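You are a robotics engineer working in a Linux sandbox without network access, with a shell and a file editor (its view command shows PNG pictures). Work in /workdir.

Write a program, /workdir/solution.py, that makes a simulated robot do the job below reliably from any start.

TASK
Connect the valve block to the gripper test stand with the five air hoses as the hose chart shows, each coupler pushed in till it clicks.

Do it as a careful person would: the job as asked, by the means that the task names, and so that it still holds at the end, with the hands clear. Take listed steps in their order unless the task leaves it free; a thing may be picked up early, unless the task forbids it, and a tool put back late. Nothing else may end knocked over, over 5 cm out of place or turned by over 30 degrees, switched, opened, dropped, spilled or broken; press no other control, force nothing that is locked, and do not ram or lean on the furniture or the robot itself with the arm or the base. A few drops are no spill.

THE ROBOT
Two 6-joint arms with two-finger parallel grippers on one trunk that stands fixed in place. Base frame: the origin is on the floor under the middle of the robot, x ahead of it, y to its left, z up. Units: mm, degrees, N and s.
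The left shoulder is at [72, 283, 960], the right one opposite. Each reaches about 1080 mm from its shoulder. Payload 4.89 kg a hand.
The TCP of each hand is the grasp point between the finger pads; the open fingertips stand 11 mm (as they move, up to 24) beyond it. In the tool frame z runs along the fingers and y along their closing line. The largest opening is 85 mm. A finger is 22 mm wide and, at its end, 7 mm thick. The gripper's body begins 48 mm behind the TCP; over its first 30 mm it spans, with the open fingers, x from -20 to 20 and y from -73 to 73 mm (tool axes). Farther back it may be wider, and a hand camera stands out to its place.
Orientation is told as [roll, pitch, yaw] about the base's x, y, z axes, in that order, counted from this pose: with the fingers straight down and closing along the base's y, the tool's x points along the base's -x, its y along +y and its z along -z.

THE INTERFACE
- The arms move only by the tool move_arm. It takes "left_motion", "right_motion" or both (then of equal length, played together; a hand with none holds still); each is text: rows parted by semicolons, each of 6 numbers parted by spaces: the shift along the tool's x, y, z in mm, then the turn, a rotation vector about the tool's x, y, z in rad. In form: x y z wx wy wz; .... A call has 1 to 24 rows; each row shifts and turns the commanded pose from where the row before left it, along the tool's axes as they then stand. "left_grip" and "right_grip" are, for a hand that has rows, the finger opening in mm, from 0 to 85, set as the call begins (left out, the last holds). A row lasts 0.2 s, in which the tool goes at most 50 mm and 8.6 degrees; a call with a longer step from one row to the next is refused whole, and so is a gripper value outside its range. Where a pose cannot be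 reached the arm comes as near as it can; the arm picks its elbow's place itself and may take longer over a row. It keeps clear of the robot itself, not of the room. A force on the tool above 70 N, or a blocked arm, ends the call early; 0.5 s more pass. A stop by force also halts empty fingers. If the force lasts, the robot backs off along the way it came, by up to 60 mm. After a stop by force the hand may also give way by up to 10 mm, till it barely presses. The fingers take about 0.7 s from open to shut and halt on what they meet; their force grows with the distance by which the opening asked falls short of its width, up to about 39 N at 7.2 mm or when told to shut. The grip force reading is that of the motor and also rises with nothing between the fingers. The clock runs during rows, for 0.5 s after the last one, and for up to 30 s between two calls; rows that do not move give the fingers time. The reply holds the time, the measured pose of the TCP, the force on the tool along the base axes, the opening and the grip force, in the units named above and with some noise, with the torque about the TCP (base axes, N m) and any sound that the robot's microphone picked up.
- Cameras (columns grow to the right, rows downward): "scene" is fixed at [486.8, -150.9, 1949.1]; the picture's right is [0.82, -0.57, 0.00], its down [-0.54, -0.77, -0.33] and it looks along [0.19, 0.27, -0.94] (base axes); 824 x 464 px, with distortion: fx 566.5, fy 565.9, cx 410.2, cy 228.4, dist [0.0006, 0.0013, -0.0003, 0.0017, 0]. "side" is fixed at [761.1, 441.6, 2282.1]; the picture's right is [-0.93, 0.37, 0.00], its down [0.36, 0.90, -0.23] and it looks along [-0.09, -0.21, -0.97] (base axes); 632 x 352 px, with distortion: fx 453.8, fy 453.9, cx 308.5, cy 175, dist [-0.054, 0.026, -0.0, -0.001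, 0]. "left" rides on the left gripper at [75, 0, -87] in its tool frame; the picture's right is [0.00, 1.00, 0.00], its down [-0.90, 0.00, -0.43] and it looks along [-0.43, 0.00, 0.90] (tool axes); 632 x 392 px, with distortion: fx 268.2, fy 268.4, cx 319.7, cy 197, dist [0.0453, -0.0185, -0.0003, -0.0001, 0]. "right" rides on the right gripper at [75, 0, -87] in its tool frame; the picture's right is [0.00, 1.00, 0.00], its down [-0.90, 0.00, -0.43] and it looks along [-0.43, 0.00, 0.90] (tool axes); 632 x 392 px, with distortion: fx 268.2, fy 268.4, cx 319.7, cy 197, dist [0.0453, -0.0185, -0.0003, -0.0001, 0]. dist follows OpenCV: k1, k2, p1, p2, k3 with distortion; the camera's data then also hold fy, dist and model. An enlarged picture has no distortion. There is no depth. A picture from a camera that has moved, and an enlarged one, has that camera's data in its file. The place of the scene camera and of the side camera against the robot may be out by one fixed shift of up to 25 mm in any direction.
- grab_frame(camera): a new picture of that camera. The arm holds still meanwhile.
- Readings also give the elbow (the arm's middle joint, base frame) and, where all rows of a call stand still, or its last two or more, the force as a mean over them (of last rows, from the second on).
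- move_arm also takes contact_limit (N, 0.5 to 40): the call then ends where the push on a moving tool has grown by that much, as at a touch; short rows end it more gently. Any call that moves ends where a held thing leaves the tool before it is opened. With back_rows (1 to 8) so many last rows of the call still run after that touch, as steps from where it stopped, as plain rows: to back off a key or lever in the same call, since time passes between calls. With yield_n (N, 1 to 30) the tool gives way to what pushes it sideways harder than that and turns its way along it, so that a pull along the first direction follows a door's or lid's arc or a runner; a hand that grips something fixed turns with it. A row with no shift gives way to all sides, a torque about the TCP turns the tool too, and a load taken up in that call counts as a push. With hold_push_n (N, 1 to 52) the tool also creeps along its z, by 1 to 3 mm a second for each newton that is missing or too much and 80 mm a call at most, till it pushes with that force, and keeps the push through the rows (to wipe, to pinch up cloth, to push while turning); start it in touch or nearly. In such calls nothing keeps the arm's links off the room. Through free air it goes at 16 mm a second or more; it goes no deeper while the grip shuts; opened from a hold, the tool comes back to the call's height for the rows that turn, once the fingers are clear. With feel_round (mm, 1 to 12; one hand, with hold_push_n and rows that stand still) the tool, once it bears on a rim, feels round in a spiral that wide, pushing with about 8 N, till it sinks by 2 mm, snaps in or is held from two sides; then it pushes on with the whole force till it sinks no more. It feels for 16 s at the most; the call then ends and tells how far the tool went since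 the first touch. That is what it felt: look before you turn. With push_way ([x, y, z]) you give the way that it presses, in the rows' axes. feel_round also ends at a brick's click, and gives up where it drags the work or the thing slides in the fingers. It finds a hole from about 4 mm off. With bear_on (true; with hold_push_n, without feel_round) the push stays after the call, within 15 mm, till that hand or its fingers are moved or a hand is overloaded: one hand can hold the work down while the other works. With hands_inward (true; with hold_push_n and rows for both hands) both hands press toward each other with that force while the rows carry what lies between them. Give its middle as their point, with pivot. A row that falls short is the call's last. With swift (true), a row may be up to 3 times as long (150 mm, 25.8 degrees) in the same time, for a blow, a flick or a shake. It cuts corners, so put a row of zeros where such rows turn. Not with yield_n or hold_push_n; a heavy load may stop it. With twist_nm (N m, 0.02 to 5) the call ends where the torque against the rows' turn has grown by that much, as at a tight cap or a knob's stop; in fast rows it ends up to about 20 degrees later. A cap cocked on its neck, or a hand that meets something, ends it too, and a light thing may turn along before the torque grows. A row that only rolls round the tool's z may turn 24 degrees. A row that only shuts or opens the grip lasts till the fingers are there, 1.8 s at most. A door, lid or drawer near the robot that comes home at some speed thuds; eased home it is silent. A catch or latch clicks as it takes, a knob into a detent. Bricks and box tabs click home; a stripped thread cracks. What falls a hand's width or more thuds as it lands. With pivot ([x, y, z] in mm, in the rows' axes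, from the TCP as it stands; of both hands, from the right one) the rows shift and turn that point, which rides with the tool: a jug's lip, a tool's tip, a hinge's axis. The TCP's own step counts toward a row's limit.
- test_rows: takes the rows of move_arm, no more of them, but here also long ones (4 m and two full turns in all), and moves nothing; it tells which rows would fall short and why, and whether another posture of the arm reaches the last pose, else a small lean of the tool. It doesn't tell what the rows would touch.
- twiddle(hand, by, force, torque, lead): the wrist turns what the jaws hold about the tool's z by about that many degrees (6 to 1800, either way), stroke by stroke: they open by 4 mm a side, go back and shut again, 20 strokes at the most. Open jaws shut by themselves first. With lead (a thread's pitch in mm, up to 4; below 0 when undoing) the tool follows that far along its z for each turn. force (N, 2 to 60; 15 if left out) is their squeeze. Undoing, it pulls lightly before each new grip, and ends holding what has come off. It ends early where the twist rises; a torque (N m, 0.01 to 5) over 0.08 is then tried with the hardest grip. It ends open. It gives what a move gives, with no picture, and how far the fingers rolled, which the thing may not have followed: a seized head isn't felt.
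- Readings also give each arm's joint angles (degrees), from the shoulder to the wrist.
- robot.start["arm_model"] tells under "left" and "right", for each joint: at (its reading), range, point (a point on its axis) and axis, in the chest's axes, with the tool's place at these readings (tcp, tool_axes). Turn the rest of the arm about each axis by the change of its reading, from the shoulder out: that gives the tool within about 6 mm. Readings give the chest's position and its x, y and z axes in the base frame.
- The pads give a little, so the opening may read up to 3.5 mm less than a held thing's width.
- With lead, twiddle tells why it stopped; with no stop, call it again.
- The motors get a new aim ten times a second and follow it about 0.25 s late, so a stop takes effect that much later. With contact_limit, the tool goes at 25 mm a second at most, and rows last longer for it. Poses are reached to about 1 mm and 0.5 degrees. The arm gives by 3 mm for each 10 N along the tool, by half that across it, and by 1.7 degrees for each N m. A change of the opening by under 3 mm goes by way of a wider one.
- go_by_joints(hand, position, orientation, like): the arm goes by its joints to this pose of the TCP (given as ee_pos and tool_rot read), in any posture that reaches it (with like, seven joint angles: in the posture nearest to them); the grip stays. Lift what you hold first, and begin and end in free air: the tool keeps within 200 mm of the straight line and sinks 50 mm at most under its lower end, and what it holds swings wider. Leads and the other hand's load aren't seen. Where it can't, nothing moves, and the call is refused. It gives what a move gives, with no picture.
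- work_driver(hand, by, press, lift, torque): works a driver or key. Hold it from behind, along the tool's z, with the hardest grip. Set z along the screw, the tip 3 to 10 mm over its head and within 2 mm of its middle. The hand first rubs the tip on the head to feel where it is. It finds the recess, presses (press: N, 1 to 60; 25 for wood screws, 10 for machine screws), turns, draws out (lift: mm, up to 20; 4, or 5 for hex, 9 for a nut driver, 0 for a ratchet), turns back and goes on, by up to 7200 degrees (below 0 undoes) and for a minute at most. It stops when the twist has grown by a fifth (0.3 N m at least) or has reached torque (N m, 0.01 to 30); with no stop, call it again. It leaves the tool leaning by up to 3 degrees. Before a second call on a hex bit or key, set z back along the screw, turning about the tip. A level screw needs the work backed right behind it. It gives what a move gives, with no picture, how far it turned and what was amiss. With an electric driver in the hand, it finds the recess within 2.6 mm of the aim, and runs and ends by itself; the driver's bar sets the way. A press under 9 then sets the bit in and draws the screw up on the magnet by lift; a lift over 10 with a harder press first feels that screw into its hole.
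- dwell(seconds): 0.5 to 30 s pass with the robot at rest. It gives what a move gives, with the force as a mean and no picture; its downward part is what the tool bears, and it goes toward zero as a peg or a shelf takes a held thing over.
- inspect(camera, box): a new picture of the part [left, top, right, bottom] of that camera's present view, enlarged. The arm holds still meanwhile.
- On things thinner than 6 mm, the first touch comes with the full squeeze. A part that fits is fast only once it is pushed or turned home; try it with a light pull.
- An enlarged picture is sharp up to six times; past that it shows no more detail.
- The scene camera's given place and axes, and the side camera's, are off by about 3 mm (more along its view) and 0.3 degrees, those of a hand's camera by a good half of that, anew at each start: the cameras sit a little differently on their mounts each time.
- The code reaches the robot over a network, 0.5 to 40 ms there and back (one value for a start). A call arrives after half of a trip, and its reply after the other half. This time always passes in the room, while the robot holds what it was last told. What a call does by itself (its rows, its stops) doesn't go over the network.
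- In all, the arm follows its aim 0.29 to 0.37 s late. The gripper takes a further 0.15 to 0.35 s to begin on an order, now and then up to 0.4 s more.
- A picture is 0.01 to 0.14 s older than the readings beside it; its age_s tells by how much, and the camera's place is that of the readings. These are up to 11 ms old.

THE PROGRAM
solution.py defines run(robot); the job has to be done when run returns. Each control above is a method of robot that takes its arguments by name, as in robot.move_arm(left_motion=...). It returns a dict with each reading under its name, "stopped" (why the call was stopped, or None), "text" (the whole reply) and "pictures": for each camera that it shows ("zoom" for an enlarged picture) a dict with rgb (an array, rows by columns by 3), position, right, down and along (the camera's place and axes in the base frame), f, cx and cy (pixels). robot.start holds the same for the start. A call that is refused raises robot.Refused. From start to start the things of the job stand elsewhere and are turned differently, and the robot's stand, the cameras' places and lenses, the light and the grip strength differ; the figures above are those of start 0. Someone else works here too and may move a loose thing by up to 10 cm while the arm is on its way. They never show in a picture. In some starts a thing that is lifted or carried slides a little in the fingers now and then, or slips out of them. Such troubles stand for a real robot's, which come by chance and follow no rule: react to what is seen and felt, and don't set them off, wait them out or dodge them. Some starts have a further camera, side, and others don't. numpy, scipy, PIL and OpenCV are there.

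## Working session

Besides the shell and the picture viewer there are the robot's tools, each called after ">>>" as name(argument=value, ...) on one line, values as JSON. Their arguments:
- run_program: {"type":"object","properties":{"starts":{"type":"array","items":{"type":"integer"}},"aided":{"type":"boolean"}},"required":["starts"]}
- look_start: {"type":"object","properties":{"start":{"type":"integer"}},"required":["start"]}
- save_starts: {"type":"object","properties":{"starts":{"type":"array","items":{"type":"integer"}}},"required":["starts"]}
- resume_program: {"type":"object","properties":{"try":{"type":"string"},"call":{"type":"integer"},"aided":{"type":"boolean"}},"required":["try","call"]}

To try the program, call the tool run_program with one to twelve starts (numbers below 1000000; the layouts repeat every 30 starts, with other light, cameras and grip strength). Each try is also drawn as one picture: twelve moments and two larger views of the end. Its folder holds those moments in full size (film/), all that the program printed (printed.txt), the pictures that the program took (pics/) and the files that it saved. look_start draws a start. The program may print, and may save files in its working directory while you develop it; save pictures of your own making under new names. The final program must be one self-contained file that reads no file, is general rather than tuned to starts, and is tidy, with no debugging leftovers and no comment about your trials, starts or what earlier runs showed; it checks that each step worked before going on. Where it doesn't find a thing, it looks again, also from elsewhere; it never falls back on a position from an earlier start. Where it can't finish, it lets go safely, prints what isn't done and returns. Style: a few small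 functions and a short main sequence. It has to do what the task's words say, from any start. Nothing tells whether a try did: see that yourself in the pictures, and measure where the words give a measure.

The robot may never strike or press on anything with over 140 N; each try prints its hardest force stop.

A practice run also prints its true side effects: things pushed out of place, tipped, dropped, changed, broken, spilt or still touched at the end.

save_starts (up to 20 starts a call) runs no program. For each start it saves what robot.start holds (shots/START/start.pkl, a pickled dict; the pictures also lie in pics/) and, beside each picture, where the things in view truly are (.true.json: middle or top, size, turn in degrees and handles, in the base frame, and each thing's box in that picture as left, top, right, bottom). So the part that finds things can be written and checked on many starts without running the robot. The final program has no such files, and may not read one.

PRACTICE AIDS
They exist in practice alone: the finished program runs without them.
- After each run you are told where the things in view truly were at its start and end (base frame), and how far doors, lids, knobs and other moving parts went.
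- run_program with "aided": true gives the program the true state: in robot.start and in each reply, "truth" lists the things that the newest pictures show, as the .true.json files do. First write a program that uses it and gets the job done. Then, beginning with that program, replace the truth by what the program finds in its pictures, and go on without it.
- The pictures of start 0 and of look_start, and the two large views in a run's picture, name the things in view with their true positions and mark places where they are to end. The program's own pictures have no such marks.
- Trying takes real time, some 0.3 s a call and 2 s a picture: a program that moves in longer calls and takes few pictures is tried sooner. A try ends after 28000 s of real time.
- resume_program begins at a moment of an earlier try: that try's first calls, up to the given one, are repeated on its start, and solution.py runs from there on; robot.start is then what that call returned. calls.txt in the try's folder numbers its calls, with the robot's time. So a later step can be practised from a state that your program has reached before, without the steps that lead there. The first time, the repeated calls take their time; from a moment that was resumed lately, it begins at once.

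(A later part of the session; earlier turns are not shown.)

>>> run_program(starts=[68,70,74,76,80,82,85,90,75,86,69,89])

```text
start 68: the program ran to its end; ended at 76 s after 40 calls; force stops 0; side effects: none; picture: runs/020_start68/film.png
truly, at the start (base frame, mm): green air hose middle [711.0, 308.0, 863.0]; green coupler middle [809.0, 398.0, 866.0], turned -63.0 degrees; green coupler middle [841.0, 334.0, 866.0], turned -63.0 degrees; red air hose middle [671.0, 315.0, 865.0]; red coupler middle [800.0, 281.0, 866.0], turned -117.0 degrees; red coupler middle [764.0, 217.0, 866.0], turned -122.0 degrees; black air hose middle [670.0, 67.0, 863.0]; black coupler middle [799.0, 101.0, 866.0], turned -91.0 degrees; black coupler middle [798.0, 29.0, 866.0], turned -91.0 degrees; blue air hose middle [563.0, -108.0, 863.0]; blue coupler middle [665.0, -23.0, 866.0], turned -66.0 degrees; blue coupler middle [696.0, -89.0, 866.0], turned -66.0 degrees; yellow air hose middle [698.0, -117.0, 863.0]; yellow coupler middle [825.0, -157.0, 866.0], turned -122.0 degrees; yellow coupler middle [786.0, -218.0, 866.0], turned -122.0 degrees
truly, at the end (base frame, mm): green air hose middle [711.0, 308.0, 863.0]; green coupler middle [809.0, 398.0, 866.0], turned -63.0 degrees; green coupler middle [841.0, 334.0, 866.0], turned -63.0 degrees; red air hose middle [671.0, 315.0, 865.0]; red coupler middle [800.0, 281.0, 866.0], turned -117.0 degrees; red coupler middle [764.0, 217.0, 866.0], turned -122.0 degrees; black air hose middle [670.0, 67.0, 863.0]; black coupler middle [799.0, 101.0, 866.0], turned -91.0 degrees; black coupler middle [798.0, 29.0, 866.0], turned -91.0 degrees; blue air hose middle [563.0, -108.0, 863.0]; blue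 coupler middle [665.0, -23.0, 866.0], turned -66.0 degrees; blue coupler middle [696.0, -89.0, 866.0], turned -66.0 degrees; yellow air hose middle [698.0, -117.0, 863.0]; yellow coupler middle [825.0, -157.0, 866.0], turned -122.0 degrees; yellow coupler middle [786.0, -218.0, 866.0], turned -122.0 degrees
Stopped, as the right hand did not arrive.  Not plugged in: black at the test stand, black at the valve block, blue at the test stand, blue at the valve block, green at the test stand, green at the valve block, red at the test stand, red at the valve block, yellow at the test stand, yellow at the valve block.

start 70: the program ran to its end; ended at 621 s after 297 calls; force stops 0; side effects: none; picture: runs/020_start70/film.png
truly, at the start (base frame, mm): green air hose middle [710.0, 429.0, 863.0]; green coupler middle [843.0, 419.0, 866.0], turned -110.0 degrees; green coupler middle [818.0, 351.0, 866.0], turned -110.0 degrees; red air hose middle [592.0, 211.0, 864.0]; red coupler middle [699.0, 291.0, 866.0], turned -69.0 degrees; red coupler middle [725.0, 224.0, 866.0], turned -69.0 degrees; black air hose middle [601.0, 132.0, 863.0]; black coupler middle [729.0, 93.0, 866.0], turned -123.0 degrees; black coupler middle [689.0, 33.0, 866.0], turned -123.0 degrees; blue air hose middle [556.0, -131.0, 863.0]; blue coupler middle [655.0, -42.0, 866.0], turned -64.0 degrees; blue coupler middle [687.0, -107.0, 866.0], turned -64.0 degrees; yellow air hose middle [642.0, -138.0, 867.0]; yellow coupler middle [771.0, -170.0, 866.0], turned -121.0 degrees; yellow coupler middle [734.0, -231.0, 866.0], turned -121.0 degrees
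truly, at the end (base frame, mm): green air hose middle [680.0, 16.0, 891.0]; green coupler middle [782.0, 170.0, 910.0], turned -90.0 degrees; green coupler middle [782.0, -140.0, 910.0], turned -90.0 degrees; red air hose middle [682.0, 135.0, 885.0]; red coupler middle [782.0, 290.0, 910.0], turned -89.0 degrees; red coupler middle [782.0, -20.0, 910.0], turned -90.0 degrees; black air hose middle [664.0, 37.0, 880.0]; black coupler middle [782.0, 130.0, 910.0], turned -90.0 degrees; black coupler middle [782.0, -60.0, 910.0], turned -90.0 degrees; blue air hose middle [666.0, 132.0, 884.0]; blue coupler middle [782.0, 250.0, 910.0], turned -90.0 degrees; blue coupler middle [782.0, 20.0, 910.0], turned -90.0 degrees; yellow air hose middle [680.0, 54.0, 889.0]; yellow coupler middle [782.0, 210.0, 910.0], turned -90.0 degrees; yellow coupler middle [782.0, -100.0, 910.0], turned -90.0 degrees; beige lamp supply middle [690.0, -480.0, 1015.0], turned -90.0 degrees
All five hoses are connected as the chart shows.

start 74: the program ran to its end; ended at 435 s after 194 calls; force stops 0; side effects: none; picture: runs/020_start74/film.png
truly, at the start (base frame, mm): green air hose middle [744.0, 386.0, 863.0]; green coupler middle [864.0, 443.0, 866.0], turned -80.0 degrees; green coupler middle [877.0, 372.0, 866.0], turned -80.0 degrees; red air hose middle [642.0, 176.0, 864.0]; red coupler middle [765.0, 223.0, 866.0], turned -84.0 degrees; red coupler middle [773.0, 152.0, 866.0], turned -84.0 degrees; black air hose middle [597.0, 131.0, 863.0]; black coupler middle [725.0, 98.0, 866.0], turned -120.0 degrees; black coupler middle [690.0, 35.0, 866.0], turned -119.0 degrees; blue air hose middle [675.0, -57.0, 863.0]; blue coupler middle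 [789.0, 12.0, 866.0], turned -74.0 degrees; blue coupler middle [808.0, -58.0, 866.0], turned -74.0 degrees; yellow air hose middle [562.0, -180.0, 863.0]; yellow coupler middle [693.0, -201.0, 866.0], turned -115.0 degrees; yellow coupler middle [663.0, -267.0, 866.0], turned -115.0 degrees
truly, at the end (base frame, mm): green air hose middle [744.0, 386.0, 863.0]; green coupler middle [864.0, 443.0, 866.0], turned -80.0 degrees; green coupler middle [877.0, 372.0, 866.0], turned -80.0 degrees; red air hose middle [629.0, 117.0, 864.0]; red coupler middle [767.0, 135.0, 866.0], turned -79.0 degrees; red coupler middle [742.0, 118.0, 866.0], turned -79.0 degrees; black air hose middle [719.0, 86.0, 873.0]; black coupler middle [831.0, 130.0, 909.0], turned 90.0 degrees; black coupler middle [758.0, -52.0, 866.0], turned 17.0 degrees; blue air hose middle [630.0, 13.0, 863.0]; blue coupler middle [782.0, 10.0, 866.0], turned -104.0 degrees; blue coupler middle [704.0, -99.0, 866.0], turned -128.0 degrees; yellow air hose middle [562.0, -180.0, 863.0]; yellow coupler middle [693.0, -201.0, 866.0], turned -115.0 degrees; yellow coupler middle [663.0, -267.0, 866.0], turned -115.0 degrees
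Stopped, as the right hand did not arrive.  Not plugged in: black at the test stand, blue at the test stand, blue at the valve block, green at the test stand, green at the valve block, red at the test stand, red at the valve block, yellow at the test stand, yellow at the valve block.

start 76: the program ran to its end; ended at 734 s after 349 calls; force stops 0; side effects: none; picture: runs/020_start76/film.png
truly, at the start (base frame, mm): green air hose middle [463.0, 230.0, 860.0]; green coupler middle [573.0, 304.0, 866.0], turned -71.0 degrees; green coupler middle [596.0, 236.0, 866.0], turned -74.0 degrees; red air hose middle [590.0, 173.0, 863.0]; red coupler middle [712.0, 225.0, 866.0], turned -82.0 degrees; red coupler middle [722.0, 154.0, 866.0], turned -82.0 degrees; black air hose middle [557.0, 45.0, 863.0]; black coupler middle [671.0, 113.0, 866.0], turned -74.0 degrees; black coupler middle [690.0, 44.0, 866.0], turned -74.0 degrees; blue air hose middle [521.0, -73.0, 863.0]; blue coupler middle [636.0, -32.0, 866.0], turned -90.0 degrees; blue coupler middle [661.0, -100.0, 866.0], turned -92.0 degrees; yellow air hose middle [623.0, -295.0, 863.0]; yellow coupler middle [747.0, -247.0, 866.0], turned -85.0 degrees; yellow coupler middle [754.0, -319.0, 866.0], turned -85.0 degrees
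truly, at the end (base frame, mm): green air hose middle [680.0, 17.0, 892.0]; green coupler middle [782.0, 170.0, 910.0], turned -90.0 degrees; green coupler middle [782.0, -140.0, 910.0], turned -90.0 degrees; red air hose middle [681.0, 135.0, 887.0]; red coupler middle [782.0, 290.0, 910.0], turned -90.0 degrees; red coupler middle [782.0, -20.0, 910.0], turned -90.0 degrees; black air hose middle [663.0, 39.0, 882.0]; black coupler middle [782.0, 130.0, 910.0], turned -90.0 degrees; black coupler middle [782.0, -60.0, 910.0], turned -90.0 degrees; blue air hose middle [666.0, 135.0, 885.0]; blue coupler middle [782.0, 250.0, 910.0], turned -90.0 degrees; blue coupler middle [782.0, 20.0, 910.0], turned -90.0 degrees; yellow air hose middle [680.0, 54.0, 892.0]; yellow coupler middle [782.0, 210.0, 910.0], turned -90.0 degrees; yellow coupler middle [781.0, -100.0, 911.0], turned -92.0 degrees; beige lamp supply middle [690.0, -480.0, 1015.0], turned -90.0 degrees
All five hoses are connected as the chart shows.

start 80: the program ran to its end; ended at 1190 s after 561 calls; force stops 0; side effects: none; picture: runs/020_start80/film.png
truly, at the start (base frame, mm): green air hose middle [700.0, 313.0, 864.0]; green coupler middle [791.0, 409.0, 866.0], turned -58.0 degrees; green coupler middle [828.0, 348.0, 866.0], turned -63.0 degrees; red air hose middle [663.0, 226.0, 863.0]; red coupler middle [793.0, 261.0, 866.0], turned -91.0 degrees; red coupler middle [790.0, 192.0, 866.0], turned -87.0 degrees; black air hose middle [594.0, 148.0, 864.0]; black coupler middle [707.0, 220.0, 866.0], turned -75.0 degrees; black coupler middle [727.0, 148.0, 866.0], turned -74.0 degrees; blue air hose middle [640.0, -28.0, 863.0]; blue coupler middle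 [772.0, -12.0, 866.0], turned -99.0 degrees; blue coupler middle [761.0, -83.0, 866.0], turned -99.0 degrees; yellow air hose middle [606.0, -257.0, 863.0]; yellow coupler middle [724.0, -195.0, 866.0], turned -78.0 degrees; yellow coupler middle [739.0, -266.0, 866.0], turned -78.0 degrees
truly, at the end (base frame, mm): green air hose middle [729.0, 16.0, 895.0]; green coupler middle [832.0, 170.0, 910.0], turned -90.0 degrees; green coupler middle [832.0, -140.0, 910.0], turned -90.0 degrees; red air hose middle [732.0, 138.0, 885.0]; red coupler middle [832.0, 290.0, 910.0], turned -90.0 degrees; red coupler middle [832.0, -20.0, 910.0], turned -90.0 degrees; black air hose middle [722.0, 65.0, 883.0]; black coupler middle [831.0, 130.0, 910.0], turned -90.0 degrees; black coupler middle [832.0, -60.0, 910.0], turned -91.0 degrees; blue air hose middle [738.0, 121.0, 892.0]; blue coupler middle [832.0, 250.0, 910.0], turned 90.0 degrees; blue coupler middle [832.0, 20.0, 910.0], turned -90.0 degrees; yellow air hose middle [729.0, 54.0, 895.0]; yellow coupler middle [832.0, 210.0, 910.0], turned -90.0 degrees; yellow coupler middle [832.0, -100.0, 910.0], turned -90.0 degrees
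All five hoses are connected as the chart shows.

start 82: the program ran to its end; ended at 428 s after 196 calls; force stops 0; side effects: none; picture: runs/020_start82/film.png
truly, at the start (base frame, mm): green air hose middle [667.0, 349.0, 864.0]; green coupler middle [772.0, 425.0, 866.0], turned -70.0 degrees; green coupler middle [802.0, 360.0, 866.0], turned -69.0 degrees; red air hose middle [613.0, 272.0, 863.0]; red coupler middle [744.0, 254.0, 866.0], turned -109.0 degrees; red coupler middle [718.0, 188.0, 866.0], turned -117.0 degrees; black air hose middle [601.0, 75.0, 863.0]; black coupler middle [733.0, 88.0, 866.0], turned -100.0 degrees; black coupler middle [721.0, 19.0, 866.0], turned -98.0 degrees; blue air hose middle [669.0, -40.0, 863.0]; blue coupler middle [789.0, 18.0, 866.0], turned -76.0 degrees; blue coupler middle [801.0, -52.0, 866.0], turned -80.0 degrees; yellow air hose middle [597.0, -269.0, 863.0]; yellow coupler middle [707.0, -194.0, 866.0], turned -71.0 degrees; yellow coupler middle [730.0, -262.0, 866.0], turned -71.0 degrees; beige lamp supply middle [740.0, -480.0, 1015.0], turned -90.0 degrees
truly, at the end (base frame, mm): green air hose middle [707.0, 282.0, 864.0]; green coupler middle [761.0, 416.0, 866.0], turned -37.0 degrees; green coupler middle [802.0, 355.0, 866.0], turned -32.0 degrees; red air hose middle [733.0, 140.0, 885.0]; red coupler middle [832.0, 290.0, 910.0], turned -90.0 degrees; red coupler middle [832.0, -20.0, 910.0], turned -90.0 degrees; black air hose middle [712.0, 36.0, 885.0]; black coupler middle [832.0, 130.0, 910.0], turned -90.0 degrees; black coupler middle [832.0, -60.0, 910.0], turned -90.0 degrees; blue air hose middle [637.0, -20.0, 863.0]; blue coupler middle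 [765.0, 12.0, 866.0], turned -94.0 degrees; blue coupler middle [753.0, -120.0, 866.0], turned -122.0 degrees; yellow air hose middle [597.0, -269.0, 863.0]; yellow coupler middle [707.0, -194.0, 866.0], turned -71.0 degrees; yellow coupler middle [730.0, -262.0, 866.0], turned -71.0 degrees
Stopped, as the right hand did not arrive.  Not plugged in: blue at the test stand, blue at the valve block, green at the test stand, green at the valve block, yellow at the test stand, yellow at the valve block.

start 85: the program ran to its end; ended at 674 s after 305 calls; force stops 0; side effects: none; picture: runs/020_start85/film.png
truly, at the start (base frame, mm): green air hose middle [726.0, 485.0, 863.0]; green coupler middle [859.0, 499.0, 866.0], turned -100.0 degrees; green coupler middle [846.0, 428.0, 866.0], turned -100.0 degrees; red air hose middle [654.0, 282.0, 863.0]; red coupler middle [786.0, 341.0, 866.0], turned -79.0 degrees; red coupler middle [771.0, 278.0, 866.0], turned -70.0 degrees; black air hose middle [686.0, 186.0, 864.0]; black coupler middle [811.0, 152.0, 866.0], turned -119.0 degrees; black coupler middle [789.0, 105.0, 866.0], turned -115.0 degrees; blue air hose middle [560.0, 73.0, 863.0]; blue coupler middle [683.0, 123.0, 866.0], turned -84.0 degrees; blue coupler middle [691.0, 52.0, 866.0], turned -84.0 degrees; yellow air hose middle [722.0, -274.0, 863.0]; yellow coupler middle [829.0, -195.0, 866.0], turned -70.0 degrees; yellow coupler middle [855.0, -263.0, 866.0], turned -70.0 degrees
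truly, at the end (base frame, mm): green air hose middle [729.0, 66.0, 893.0]; green coupler middle [832.0, 220.0, 910.0], turned -90.0 degrees; green coupler middle [831.0, -90.0, 911.0], turned -90.0 degrees; red air hose middle [733.0, 184.0, 885.0]; red coupler middle [832.0, 340.0, 910.0], turned -90.0 degrees; red coupler middle [831.0, 30.0, 911.0], turned -90.0 degrees; black air hose middle [713.0, 90.0, 881.0]; black coupler middle [832.0, 180.0, 910.0], turned -90.0 degrees; black coupler middle [832.0, -10.0, 910.0], turned -90.0 degrees; blue air hose middle [716.0, 184.0, 884.0]; blue coupler middle [832.0, 300.0, 910.0], turned -90.0 degrees; blue coupler middle [832.0, 70.0, 910.0], turned -90.0 degrees; yellow air hose middle [730.0, 104.0, 891.0]; yellow coupler middle [832.0, 260.0, 910.0], turned -90.0 degrees; yellow coupler middle [832.0, -50.0, 910.0], turned -90.0 degrees
All five hoses are connected as the chart shows.

start 90: the program ran to its end; ended at 171 s after 76 calls; force stops 0; side effects: none; picture: runs/020_start90/film.png
truly, at the start (base frame, mm): green air hose middle [738.0, 338.0, 863.0]; green coupler middle [830.0, 435.0, 866.0], turned -59.0 degrees; green coupler middle [867.0, 373.0, 866.0], turned -59.0 degrees; red air hose middle [678.0, 174.0, 863.0]; red coupler middle [794.0, 240.0, 866.0], turned -74.0 degrees; red coupler middle [810.0, 171.0, 866.0], turned -83.0 degrees; black air hose middle [667.0, 88.0, 864.0]; black coupler middle [799.0, 99.0, 866.0], turned -99.0 degrees; black coupler middle [786.0, 28.0, 866.0], turned -103.0 degrees; blue air hose middle [549.0, -38.0, 862.0]; blue coupler middle [672.0, 13.0, 866.0], turned -83.0 degrees; blue coupler middle [681.0, -58.0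, 866.0], turned -83.0 degrees; yellow air hose middle [761.0, -315.0, 863.0]; yellow coupler middle [865.0, -231.0, 866.0], turned -67.0 degrees; yellow coupler middle [893.0, -298.0, 866.0], turned -67.0 degrees
truly, at the end (base frame, mm): green air hose middle [738.0, 338.0, 863.0]; green coupler middle [830.0, 435.0, 866.0], turned -59.0 degrees; green coupler middle [867.0, 373.0, 866.0], turned -59.0 degrees; red air hose middle [678.0, 174.0, 863.0]; red coupler middle [794.0, 240.0, 866.0], turned -74.0 degrees; red coupler middle [810.0, 171.0, 866.0], turned -83.0 degrees; black air hose middle [667.0, 88.0, 864.0]; black coupler middle [799.0, 99.0, 866.0], turned -99.0 degrees; black coupler middle [786.0, 28.0, 866.0], turned -103.0 degrees; blue air hose middle [616.0, 34.0, 863.0]; blue coupler middle [577.0, 239.0, 866.0], turned 2.0 degrees; blue coupler middle [770.0, -111.0, 866.0], turned -139.0 degrees; yellow air hose middle [761.0, -315.0, 863.0]; yellow coupler middle [865.0, -231.0, 866.0], turned -67.0 degrees; yellow coupler middle [893.0, -298.0, 866.0], turned -67.0 degrees
Stopped, as the right hand did not arrive.  Not plugged in: black at the test stand, black at the valve block, blue at the test stand, blue at the valve block, green at the test stand, green at the valve block, red at the test stand, red at the valve block, yellow at the test stand, yellow at the valve block.

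start 75: the program ran to its end; ended at 748 s after 338 calls; force stops 0; side effects: none; picture: runs/020_start75/film.png
truly, at the start (base frame, mm): green air hose middle [757.0, 370.0, 863.0]; green coupler middle [852.0, 461.0, 866.0], turned -63.0 degrees; green coupler middle [884.0, 397.0, 866.0], turned -63.0 degrees; red air hose middle [662.0, 343.0, 863.0]; red coupler middle [794.0, 359.0, 866.0], turned -99.0 degrees; red coupler middle [783.0, 288.0, 866.0], turned -99.0 degrees; black air hose middle [600.0, 48.0, 863.0]; black coupler middle [704.0, 131.0, 866.0], turned -67.0 degrees; black coupler middle [732.0, 65.0, 866.0], turned -67.0 degrees; blue air hose middle [602.0, -172.0, 863.0]; blue coupler middle [682.0, -67.0, 866.0], turned -53.0 degrees; blue coupler middle [725.0, -124.0, 866.0], turned -53.0 degrees; yellow air hose middle [756.0, -257.0, 863.0]; yellow coupler middle [889.0, -244.0, 866.0], turned -100.0 degrees; yellow coupler middle [876.0, -315.0, 866.0], turned -100.0 degrees
truly, at the end (base frame, mm): green air hose middle [754.0, 23.0, 907.0]; green coupler middle [832.0, 170.0, 910.0], turned -90.0 degrees; green coupler middle [831.0, -139.0, 911.0], turned -108.0 degrees; red air hose middle [753.0, 107.0, 895.0]; red coupler middle [832.0, 290.0, 910.0], turned -89.0 degrees; red coupler middle [831.0, -20.0, 910.0], turned -91.0 degrees; black air hose middle [713.0, 35.0, 882.0]; black coupler middle [832.0, 130.0, 910.0], turned -90.0 degrees; black coupler middle [832.0, -60.0, 910.0], turned -90.0 degrees; blue air hose middle [750.0, 87.0, 897.0]; blue coupler middle [832.0, 250.0, 910.0], turned -90.0 degrees; blue coupler middle [832.0, 20.0, 910.0], turned -90.0 degrees; yellow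 air hose middle [730.0, 55.0, 889.0]; yellow coupler middle [832.0, 210.0, 910.0], turned -90.0 degrees; yellow coupler middle [832.0, -100.0, 910.0], turned -91.0 degrees
All five hoses are connected as the chart shows.

start 86: the program ran to its end; ended at 338 s after 153 calls; force stops 0; side effects: none; picture: runs/020_start86/film.png
truly, at the start (base frame, mm): green air hose middle [602.0, 347.0, 863.0]; green coupler middle [730.0, 387.0, 866.0], turned -88.0 degrees; green coupler middle [732.0, 315.0, 866.0], turned -88.0 degrees; red air hose middle [617.0, 157.0, 863.0]; red coupler middle [735.0, 218.0, 866.0], turned -79.0 degrees; red coupler middle [750.0, 148.0, 866.0], turned -79.0 degrees; black air hose middle [541.0, 135.0, 863.0]; black coupler middle [672.0, 162.0, 866.0], turned -95.0 degrees; black coupler middle [666.0, 88.0, 866.0], turned -94.0 degrees; blue air hose middle [617.0, 59.0, 864.0]; blue coupler middle [745.0, 87.0, 866.0], turned -93.0 degrees; blue coupler middle [741.0, 15.0, 866.0], turned -93.0 degrees; yellow air hose middle [672.0, -163.0, 863.0]; yellow coupler middle [803.0, -137.0, 866.0], turned -95.0 degrees; yellow coupler middle [797.0, -209.0, 866.0], turned -95.0 degrees
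truly, at the end (base frame, mm): green air hose middle [602.0, 347.0, 863.0]; green coupler middle [730.0, 387.0, 866.0], turned -88.0 degrees; green coupler middle [732.0, 315.0, 866.0], turned -88.0 degrees; red air hose middle [515.0, 205.0, 838.0]; red coupler middle [656.0, 178.0, 866.0], turned -106.0 degrees; red coupler middle [547.0, 109.0, 866.0], turned -130.0 degrees; black air hose middle [713.0, 40.0, 884.0]; black coupler middle [832.0, 130.0, 910.0], turned -90.0 degrees; black coupler middle [832.0, -60.0, 910.0], turned -90.0 degrees; blue air hose middle [694.0, 66.0, 864.0]; blue coupler middle [810.0, 188.0, 866.0], turned -71.0 degrees; blue coupler middle [811.0, -66.0, 866.0], turned -114.0 degrees; yellow air hose middle [672.0, -163.0, 863.0]; yellow coupler middle [803.0, -137.0, 866.0], turned -95.0 degrees; yellow coupler middle [797.0, -209.0, 866.0], turned -95.0 degrees
Stopped, as the right hand did not arrive.  Not plugged in: blue at the test stand, blue at the valve block, green at the test stand, green at the valve block, red at the test stand, red at the valve block, yellow at the test stand, yellow at the valve block.

start 69: the program ran to its end; ended at 735 s after 330 calls; force stops 0; side effects: none; picture: runs/020_start69/film.png
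truly, at the start (base frame, mm): green air hose middle [709.0, 412.0, 863.0]; green coupler middle [836.0, 452.0, 866.0], turned -88.0 degrees; green coupler middle [838.0, 380.0, 866.0], turned -88.0 degrees; red air hose middle [623.0, 225.0, 863.0]; red coupler middle [742.0, 284.0, 866.0], turned -79.0 degrees; red coupler middle [756.0, 213.0, 866.0], turned -79.0 degrees; black air hose middle [675.0, 18.0, 863.0]; black coupler middle [800.0, 68.0, 866.0], turned -90.0 degrees; black coupler middle [800.0, -4.0, 866.0], turned -90.0 degrees; blue air hose middle [527.0, 0.0, 862.0]; blue coupler middle [640.0, 72.0, 866.0], turned -73.0 degrees; blue coupler middle [660.0, 3.0, 866.0], turned -73.0 degrees; yellow air hose middle [666.0, -273.0, 863.0]; yellow coupler middle [747.0, -168.0, 866.0], turned -53.0 degrees; yellow coupler middle [790.0, -225.0, 866.0], turned -53.0 degrees
truly, at the end (base frame, mm): green air hose middle [730.0, 15.0, 891.0]; green coupler middle [832.0, 170.0, 909.0], turned -90.0 degrees; green coupler middle [832.0, -140.0, 910.0], turned -90.0 degrees; red air hose middle [732.0, 134.0, 887.0]; red coupler middle [832.0, 290.0, 910.0], turned -89.0 degrees; red coupler middle [832.0, -20.0, 910.0], turned -90.0 degrees; black air hose middle [713.0, 33.0, 881.0]; black coupler middle [832.0, 130.0, 910.0], turned -90.0 degrees; black coupler middle [832.0, -60.0, 910.0], turned -90.0 degrees; blue air hose middle [716.0, 135.0, 885.0]; blue coupler middle [832.0, 250.0, 910.0], turned -90.0 degrees; blue coupler middle [832.0, 20.0, 910.0], turned -90.0 degrees; yellow air hose middle [731.0, 53.0, 889.0]; yellow coupler middle [831.0, 210.0, 911.0], turned -89.0 degrees; yellow coupler middle [832.0, -100.0, 910.0],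 turned -90.0 degrees
All five hoses are connected as the chart shows.

start 89: the program ran to its end; ended at 685 s after 327 calls; force stops 0; side effects: none; picture: runs/020_start89/film.png
truly, at the start (base frame, mm): green air hose middle [543.0, 526.0, 863.0]; green coupler middle [676.0, 538.0, 866.0], turned -100.0 degrees; green coupler middle [663.0, 467.0, 866.0], turned -100.0 degrees; red air hose middle [531.0, 297.0, 863.0]; red coupler middle [648.0, 359.0, 866.0], turned -78.0 degrees; red coupler middle [664.0, 289.0, 866.0], turned -78.0 degrees; black air hose middle [473.0, 174.0, 863.0]; black coupler middle [598.0, 218.0, 866.0], turned -86.0 degrees; black coupler middle [603.0, 146.0, 866.0], turned -86.0 degrees; blue air hose middle [578.0, 94.0, 863.0]; blue coupler middle [703.0, 145.0, 866.0], turned -87.0 degrees; blue coupler middle [707.0, 73.0, 866.0], turned -87.0 degrees; yellow air hose middle [526.0, -154.0, 863.0]; yellow coupler middle [632.0, -74.0, 866.0], turned -69.0 degrees; yellow coupler middle [659.0, -141.0, 866.0], turned -69.0 degrees
truly, at the end (base frame, mm): green air hose middle [630.0, 115.0, 892.0]; green coupler middle [732.0, 270.0, 910.0], turned -90.0 degrees; green coupler middle [732.0, -40.0, 910.0], turned -90.0 degrees; red air hose middle [632.0, 234.0, 887.0]; red coupler middle [732.0, 390.0, 910.0], turned -90.0 degrees; red coupler middle [732.0, 80.0, 910.0], turned -90.0 degrees; black air hose middle [613.0, 136.0, 882.0]; black coupler middle [732.0, 230.0, 910.0], turned -90.0 degrees; black coupler middle [732.0, 40.0, 910.0], turned -90.0 degrees; blue air hose middle [617.0, 228.0, 884.0]; blue coupler middle [732.0, 350.0, 910.0], turned -90.0 degrees; blue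 coupler middle [731.0, 120.0, 911.0], turned -90.0 degrees; yellow air hose middle [630.0, 154.0, 892.0]; yellow coupler middle [731.0, 310.0, 911.0], turned -89.0 degrees; yellow coupler middle [732.0, 0.0, 910.0], turned -90.0 degrees; beige lamp supply middle [640.0, -380.0, 1015.0], turned -90.0 degrees
All five hoses are connected as the chart shows.
```

```bash
cd /workdir && python dev/sm.py 020 | cut -c1-600
```

```text
020_start68  | {} | seated 0 0 the right hand did not arrive.  Not plugged in: black at the test stand, black at the valve block, blue at the test stand, blue at the valve block, green at the test stand, green at the valve block, red at the test stand, red at the valve block, yellow at the test stand, yellow at the valve block.
020_start69  B1s0s K0P B1r(slip)! K1P R0P1Po B1r!1h' Y0s1h'1P0Po B0P1P G1s0P1P | {'it slipped out of the fingers': 1, 'the fingers met something': 1} | seated 10 0.75 OK
020_start70  B0s K0P1P R0P1P Y0s B1r Y1P0P B1P0P G1h1s0P1P | {} | seated 10 0.69 OK
020_start74  R1s B1s K1h0P1r1s'!1r' R1h' K1s R0r! | {'it does not lie as expected': 1, 'the fingers met something': 1} | seated 0 0 Stopped, as the right hand did not arrive.  Not plugged in: black at the test stand, blue at the test stand, blue at the valve block, green at the test stand, green at the valve block, red at the test stand, red at the valve block, yellow at the test stand, yellow at the valve block.
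020_start75  K0P1P Y0h'0s1s0P1P R0r1r(slip)!0P1Po B0s1P0P G1s0P1Po | {'it slipped out of the fingers': 1} | seated 10 0.76 OK
020_start76  R1s B0s K1r0P1P R0P1P B0P1P Y0h0s1h1Pf0P G1s0P1P | {} | seated 10 0.78 OK
020_start80  B1s K0P1r!1h1P B0s0s R0P1P B0r1P0Po!0Po! Y0s B0s! Y1s B0s0h0Po!0h0Po!0r0P Y1P'0P G1h1h1s0P1P | {'the fingers met something': 1, 'the coupler did not get into its port': 4, 'it does not lie as expected': 1} | seated 10 0.77 OK
020_start82  B1s'!1r'!1h K1r(slip)!0P1r(slip)!1P R0P1P B1h' | {'the fingers met something': 1, 'it slipped out of the fingers': 3} | seated 0 0 Stopped, as the right hand did not arrive.  Not plugged in: blue at the test stand, blue at the valve block, green at the test stand, green at the valve block, yellow at the test stand, yellow at the valve block.
020_start85  B0s1s K0P1P R0P1Po B1P0P Y0h0s1s1P0P G1s0P1Po | {} | seated 10 0.79 OK
020_start86  R1s K0h1r B0s K0r0P1P | {} | seated 0 0 Stopped, as the right hand did not arrive.  Not plugged in: blue at the test stand, blue at the valve block, green at the test stand, green at the valve block, red at the test stand, red at the valve block, yellow at the test stand, yellow at the valve block.
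020_start89  K1r!1h0P1r1P R0s B1s0P1s1Po R0P1P Y0s1P0Po G1s0P1P | {'it does not lie as expected': 1} | seated 10 0.78 OK
020_start90  B0s1s' | {} | seated 0 0 the right hand did not arrive.  Not plugged in: black at the test stand, black at the valve block, blue at the test stand, blue at the valve block, green at the test stand, green at the valve block, red at the test stand, red at the valve block, yellow at the test stand, yellow at the valve block.
```

```bash
cd /workdir/runs && for s in 68 90 86; do echo == $s; grep " r rows" 020_start$s/log.txt | tail -n 4 | cut -c1-330; done; echo; grep -h -A3 "^   raised" 020_start*/log.txt | grep "^   raised\|rows=1 {'.*_grip': 0}\|left the tool" | cut -c1-170 | sed 's/head pan.*//' | head -70
```

```text
== 68
  [31] t=50 r rows=9 {'right_grip': 85} [749.3, -59.6, 977.8] [-0.1, -39.8, 0.0] f [-0.12, -0.49, 0.13] w 85.0 0.0 head pan, tilt: [5.9, 42.1]
  [33] t=55 r rows=17  [351.4, -520.5, 1280.4] [0.2, 0.1, -0.2] f [0.2, -0.3, 0.3] w 85.0 0.0 head pan, tilt: [5.9, 42.1]
  [38] t=71 r rows=20 {'right_grip': 4} [633.0, 11.8, 1248.1] [0.3, 3.7, 0.1] f [0.3, -0.2, 0.2] w 3.8 0.2 right hand out of reach, approached as far as the arm can: row 14 (row 14: joint 3 at its end (1 is at the sho head pan, tilt: [5.9, 42.1]
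  [39] t=75 r rows=15  [349.1, -518.4, 1280.6] [0.2, -0.1, -0.3] f [0.3, -0.4, 0.9] w 3.8 0.0 head pan, tilt: [5.9, 42.1]
== 90
  [68] t=148 r rows=13 {'contact_limit': 4} [766.8, -107.1, 1005.3] [-0.1, -0.1, -60.9] f [-0.1, -0.6, -0.6] w 20.3 0.0
  [69] t=152 r rows=16  [347.9, -515.5, 1278.8] [0.2, 0.0, 0.0] f [-0.2, -0.5, -0.7] w 20.3 0.1
  [74] t=166 r rows=20 {'right_grip': 4} [635.5, 6.5, 1249.2] [0.0, 3.5, 0.0] f [-0.2, -0.6, 0.3] w 2.8 0.0 right hand out of reach, approached as far as the arm can: row 14 (row 14: joint 3 at its end (1 is at the sho
  [75] t=170 r rows=15  [347.4, -515.5, 1282.0] [0.2, 0.2, 0.1] f [0.8, -0.3, -0.7] w 2.8 0.1
== 86
  [31] t=48 r rows=9 {'right_grip': 85} [748.2, -59.7, 979.8] [0.3, -39.8, -0.1] f [-0.4, -0.07, 0.52] w 85.3 0.0
  [33] t=53 r rows=17  [350.7, -519.7, 1277.2] [0.2, -0.2, 0.0] f [0.5, 0.6, 0.4] w 85.3 0.0
  [151] t=334 r rows=20 {'right_grip': 4} [630.9, 12.9, 1250.2] [0.3, 3.5, 0.0] f [0.0, -0.3, -0.2] w 3.6 0.1 right hand out of reach, approached as far as the arm can: row 14 (row 14: joint 3 at its end (1 is at the sho
  [152] t=337 r rows=15  [351.5, -520.2, 1279.3] [0.1, 0.2, 0.1] f [0.2, -0.1, -0.4] w 3.6 0.0

   raised [-0.  -0.6  0.2 -0.4  0.6  0.3]
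  [89] t=186 l rows=1 {'left_grip': 0} [667.2, -56.4, 889.6] [0.3, -0.7, -40.4] f [0.05, 0.11, 0.74] w 13.4 31.5 
  [91] t=194 l rows=16 {'contact_limit': 6} [606.7, -40.2, 951.7] [-0.2, 0.1, -78.6] f [0.0, -0.3, -0.8] w 0.1 25.8 
   raised [ 0.   0.2  0.  -0.1  0.2  0. ]
  [152] t=318 l rows=1 {'left_grip': 0} [685.4, -108.8, 888.2] [0.0, -0.2, 23.8] f [0.17, 0.28, 0.21] w 14.0 22.5 
   raised [ 0.4 -0.1  0.4 -0.  -0.1  0.2]
  [110] t=223 l rows=1 {'left_grip': 0} [713.6, 47.5, 888.2] [0.2, 0.1, -71.0] f [-0.19, -0.04, -0.19] w 14.0 24.5 
   raised [-0.1  0.4 -0.7  0.1  0.  -0.1]
  [138] t=291 r rows=1 {'right_grip': 0} [741.5, -14.7, 888.2] [-0.1, -7.0, 113.1] f [-0.37, -0.04, 0.13] w 14.0 25.3 
   raised [-0.2  0.2 -0.3  0.1  0.4 -0.4]
  [168] t=368 l rows=1 {'left_grip': 0} [789.9, 360.3, 887.4] [-0.4, -0.4, -8.9] f [0.12, -0.07, 0.09] w 14.1 41.8 
   raised [ 0.   0.3  0.6 -0.1  0.1 -0.1]
  [185] t=409 l rows=1 {'left_grip': 0} [778.0, 285.7, 888.7] [-0.1, -0.2, 13.9] f [-0.1, -0.12, 1.3] w 13.3 41.8 
   raised [-0.6 -0.1 -0.1 -0.1 -0.  -0.1]
  [77] t=165 l rows=1 {'left_grip': 0} [681.4, 39.9, 887.9] [-0.1, 0.0, 15.9] f [-0.06, 0.32, 0.91] w 13.9 33.8 
   raised [-0.3  0.4 -0.  -0.3 -0.2 -0.1]
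  [185] t=380 l rows=1 {'left_grip': 0} [669.0, 108.0, 887.3] [-0.1, 0.2, 83.7] f [-0.13, -0.05, -0.06] w 13.6 21.6 
   raised [-0.1  0.3 -0.  -0.1 -0.   0. ]
  [407] t=871 l rows=1 {'left_grip': 0} [514.4, 106.4, 888.1] [0.0, 0.0, 124.9] f [0.03, 0.02, -0.03] w 13.5 22.1 
   raised [ 0.6  0.1  1.  -0.5  0.4  0.2]
  [59] t=119 r rows=1 {'right_grip': 0} [798.6, -52.5, 889.5] [0.4, -0.3, 9.8] f [3.25, -2.22, 8.47] w 12.4 41.7
   raised [ 0.3 -0.2  0.1 -0.  -0.1  0.2]
  [87] t=186 l rows=1 {'left_grip': 0} [716.6, 19.9, 891.0] [0.2, 0.0, -7.0] f [-0.4, 0.36, 2.54] w 11.3 42.4
  [88] t=187 l rows=23 {'contact_limit': 6} [715.7, 19.8, 897.1] [0.2, 0.1, -7.0] f [0.1, -0.5, 0.4] w 0.0 31.8 stopped in row 5 (left hand): the held thing left the tool
   raised [ 0.3  0.5 -0.2  0.1 -0.2  0. ]
  [119] t=250 l rows=1 {'left_grip': 0} [721.4, 3.2, 891.0] [0.0, 0.1, -30.9] f [-0.35, 0.0, 2.61] w 11.3 41.7
  [120] t=251 l rows=23 {'contact_limit': 6} [721.5, 3.0, 897.2] [0.0, 0.3, -30.8] f [-0.2, 0.1, 0.2] w 0.0 33.5 stopped in row 5 (left hand): the held thing left the too
   raised [-0.1 -0.5  0.   0.1  0.   0.2]
  [74] t=151 l rows=1 {'left_grip': 0} [657.8, 87.9, 889.0] [0.3, -0.1, 7.1] f [-0.18, 0.21, 1.22] w 13.4 39.3
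   raised [ 0.1 -0.5  0.2  0.1 -0.   0.2]
  [106] t=233 l rows=1 {'left_grip': 0} [602.6, 172.8, 888.3] [0.2, -0.1, 19.1] f [0.03, 0.06, 0.06] w 12.3 38.2
   raised [ 0.3 -0.5  0.7 -0.2  0.4  0. ]
  [79] t=148 l rows=1 {'left_grip': 0} [560.6, 147.4, 888.0] [-0.1, -0.6, -26.2] f [-0.05, -0.59, 2.95] w 13.8 35.9 
```

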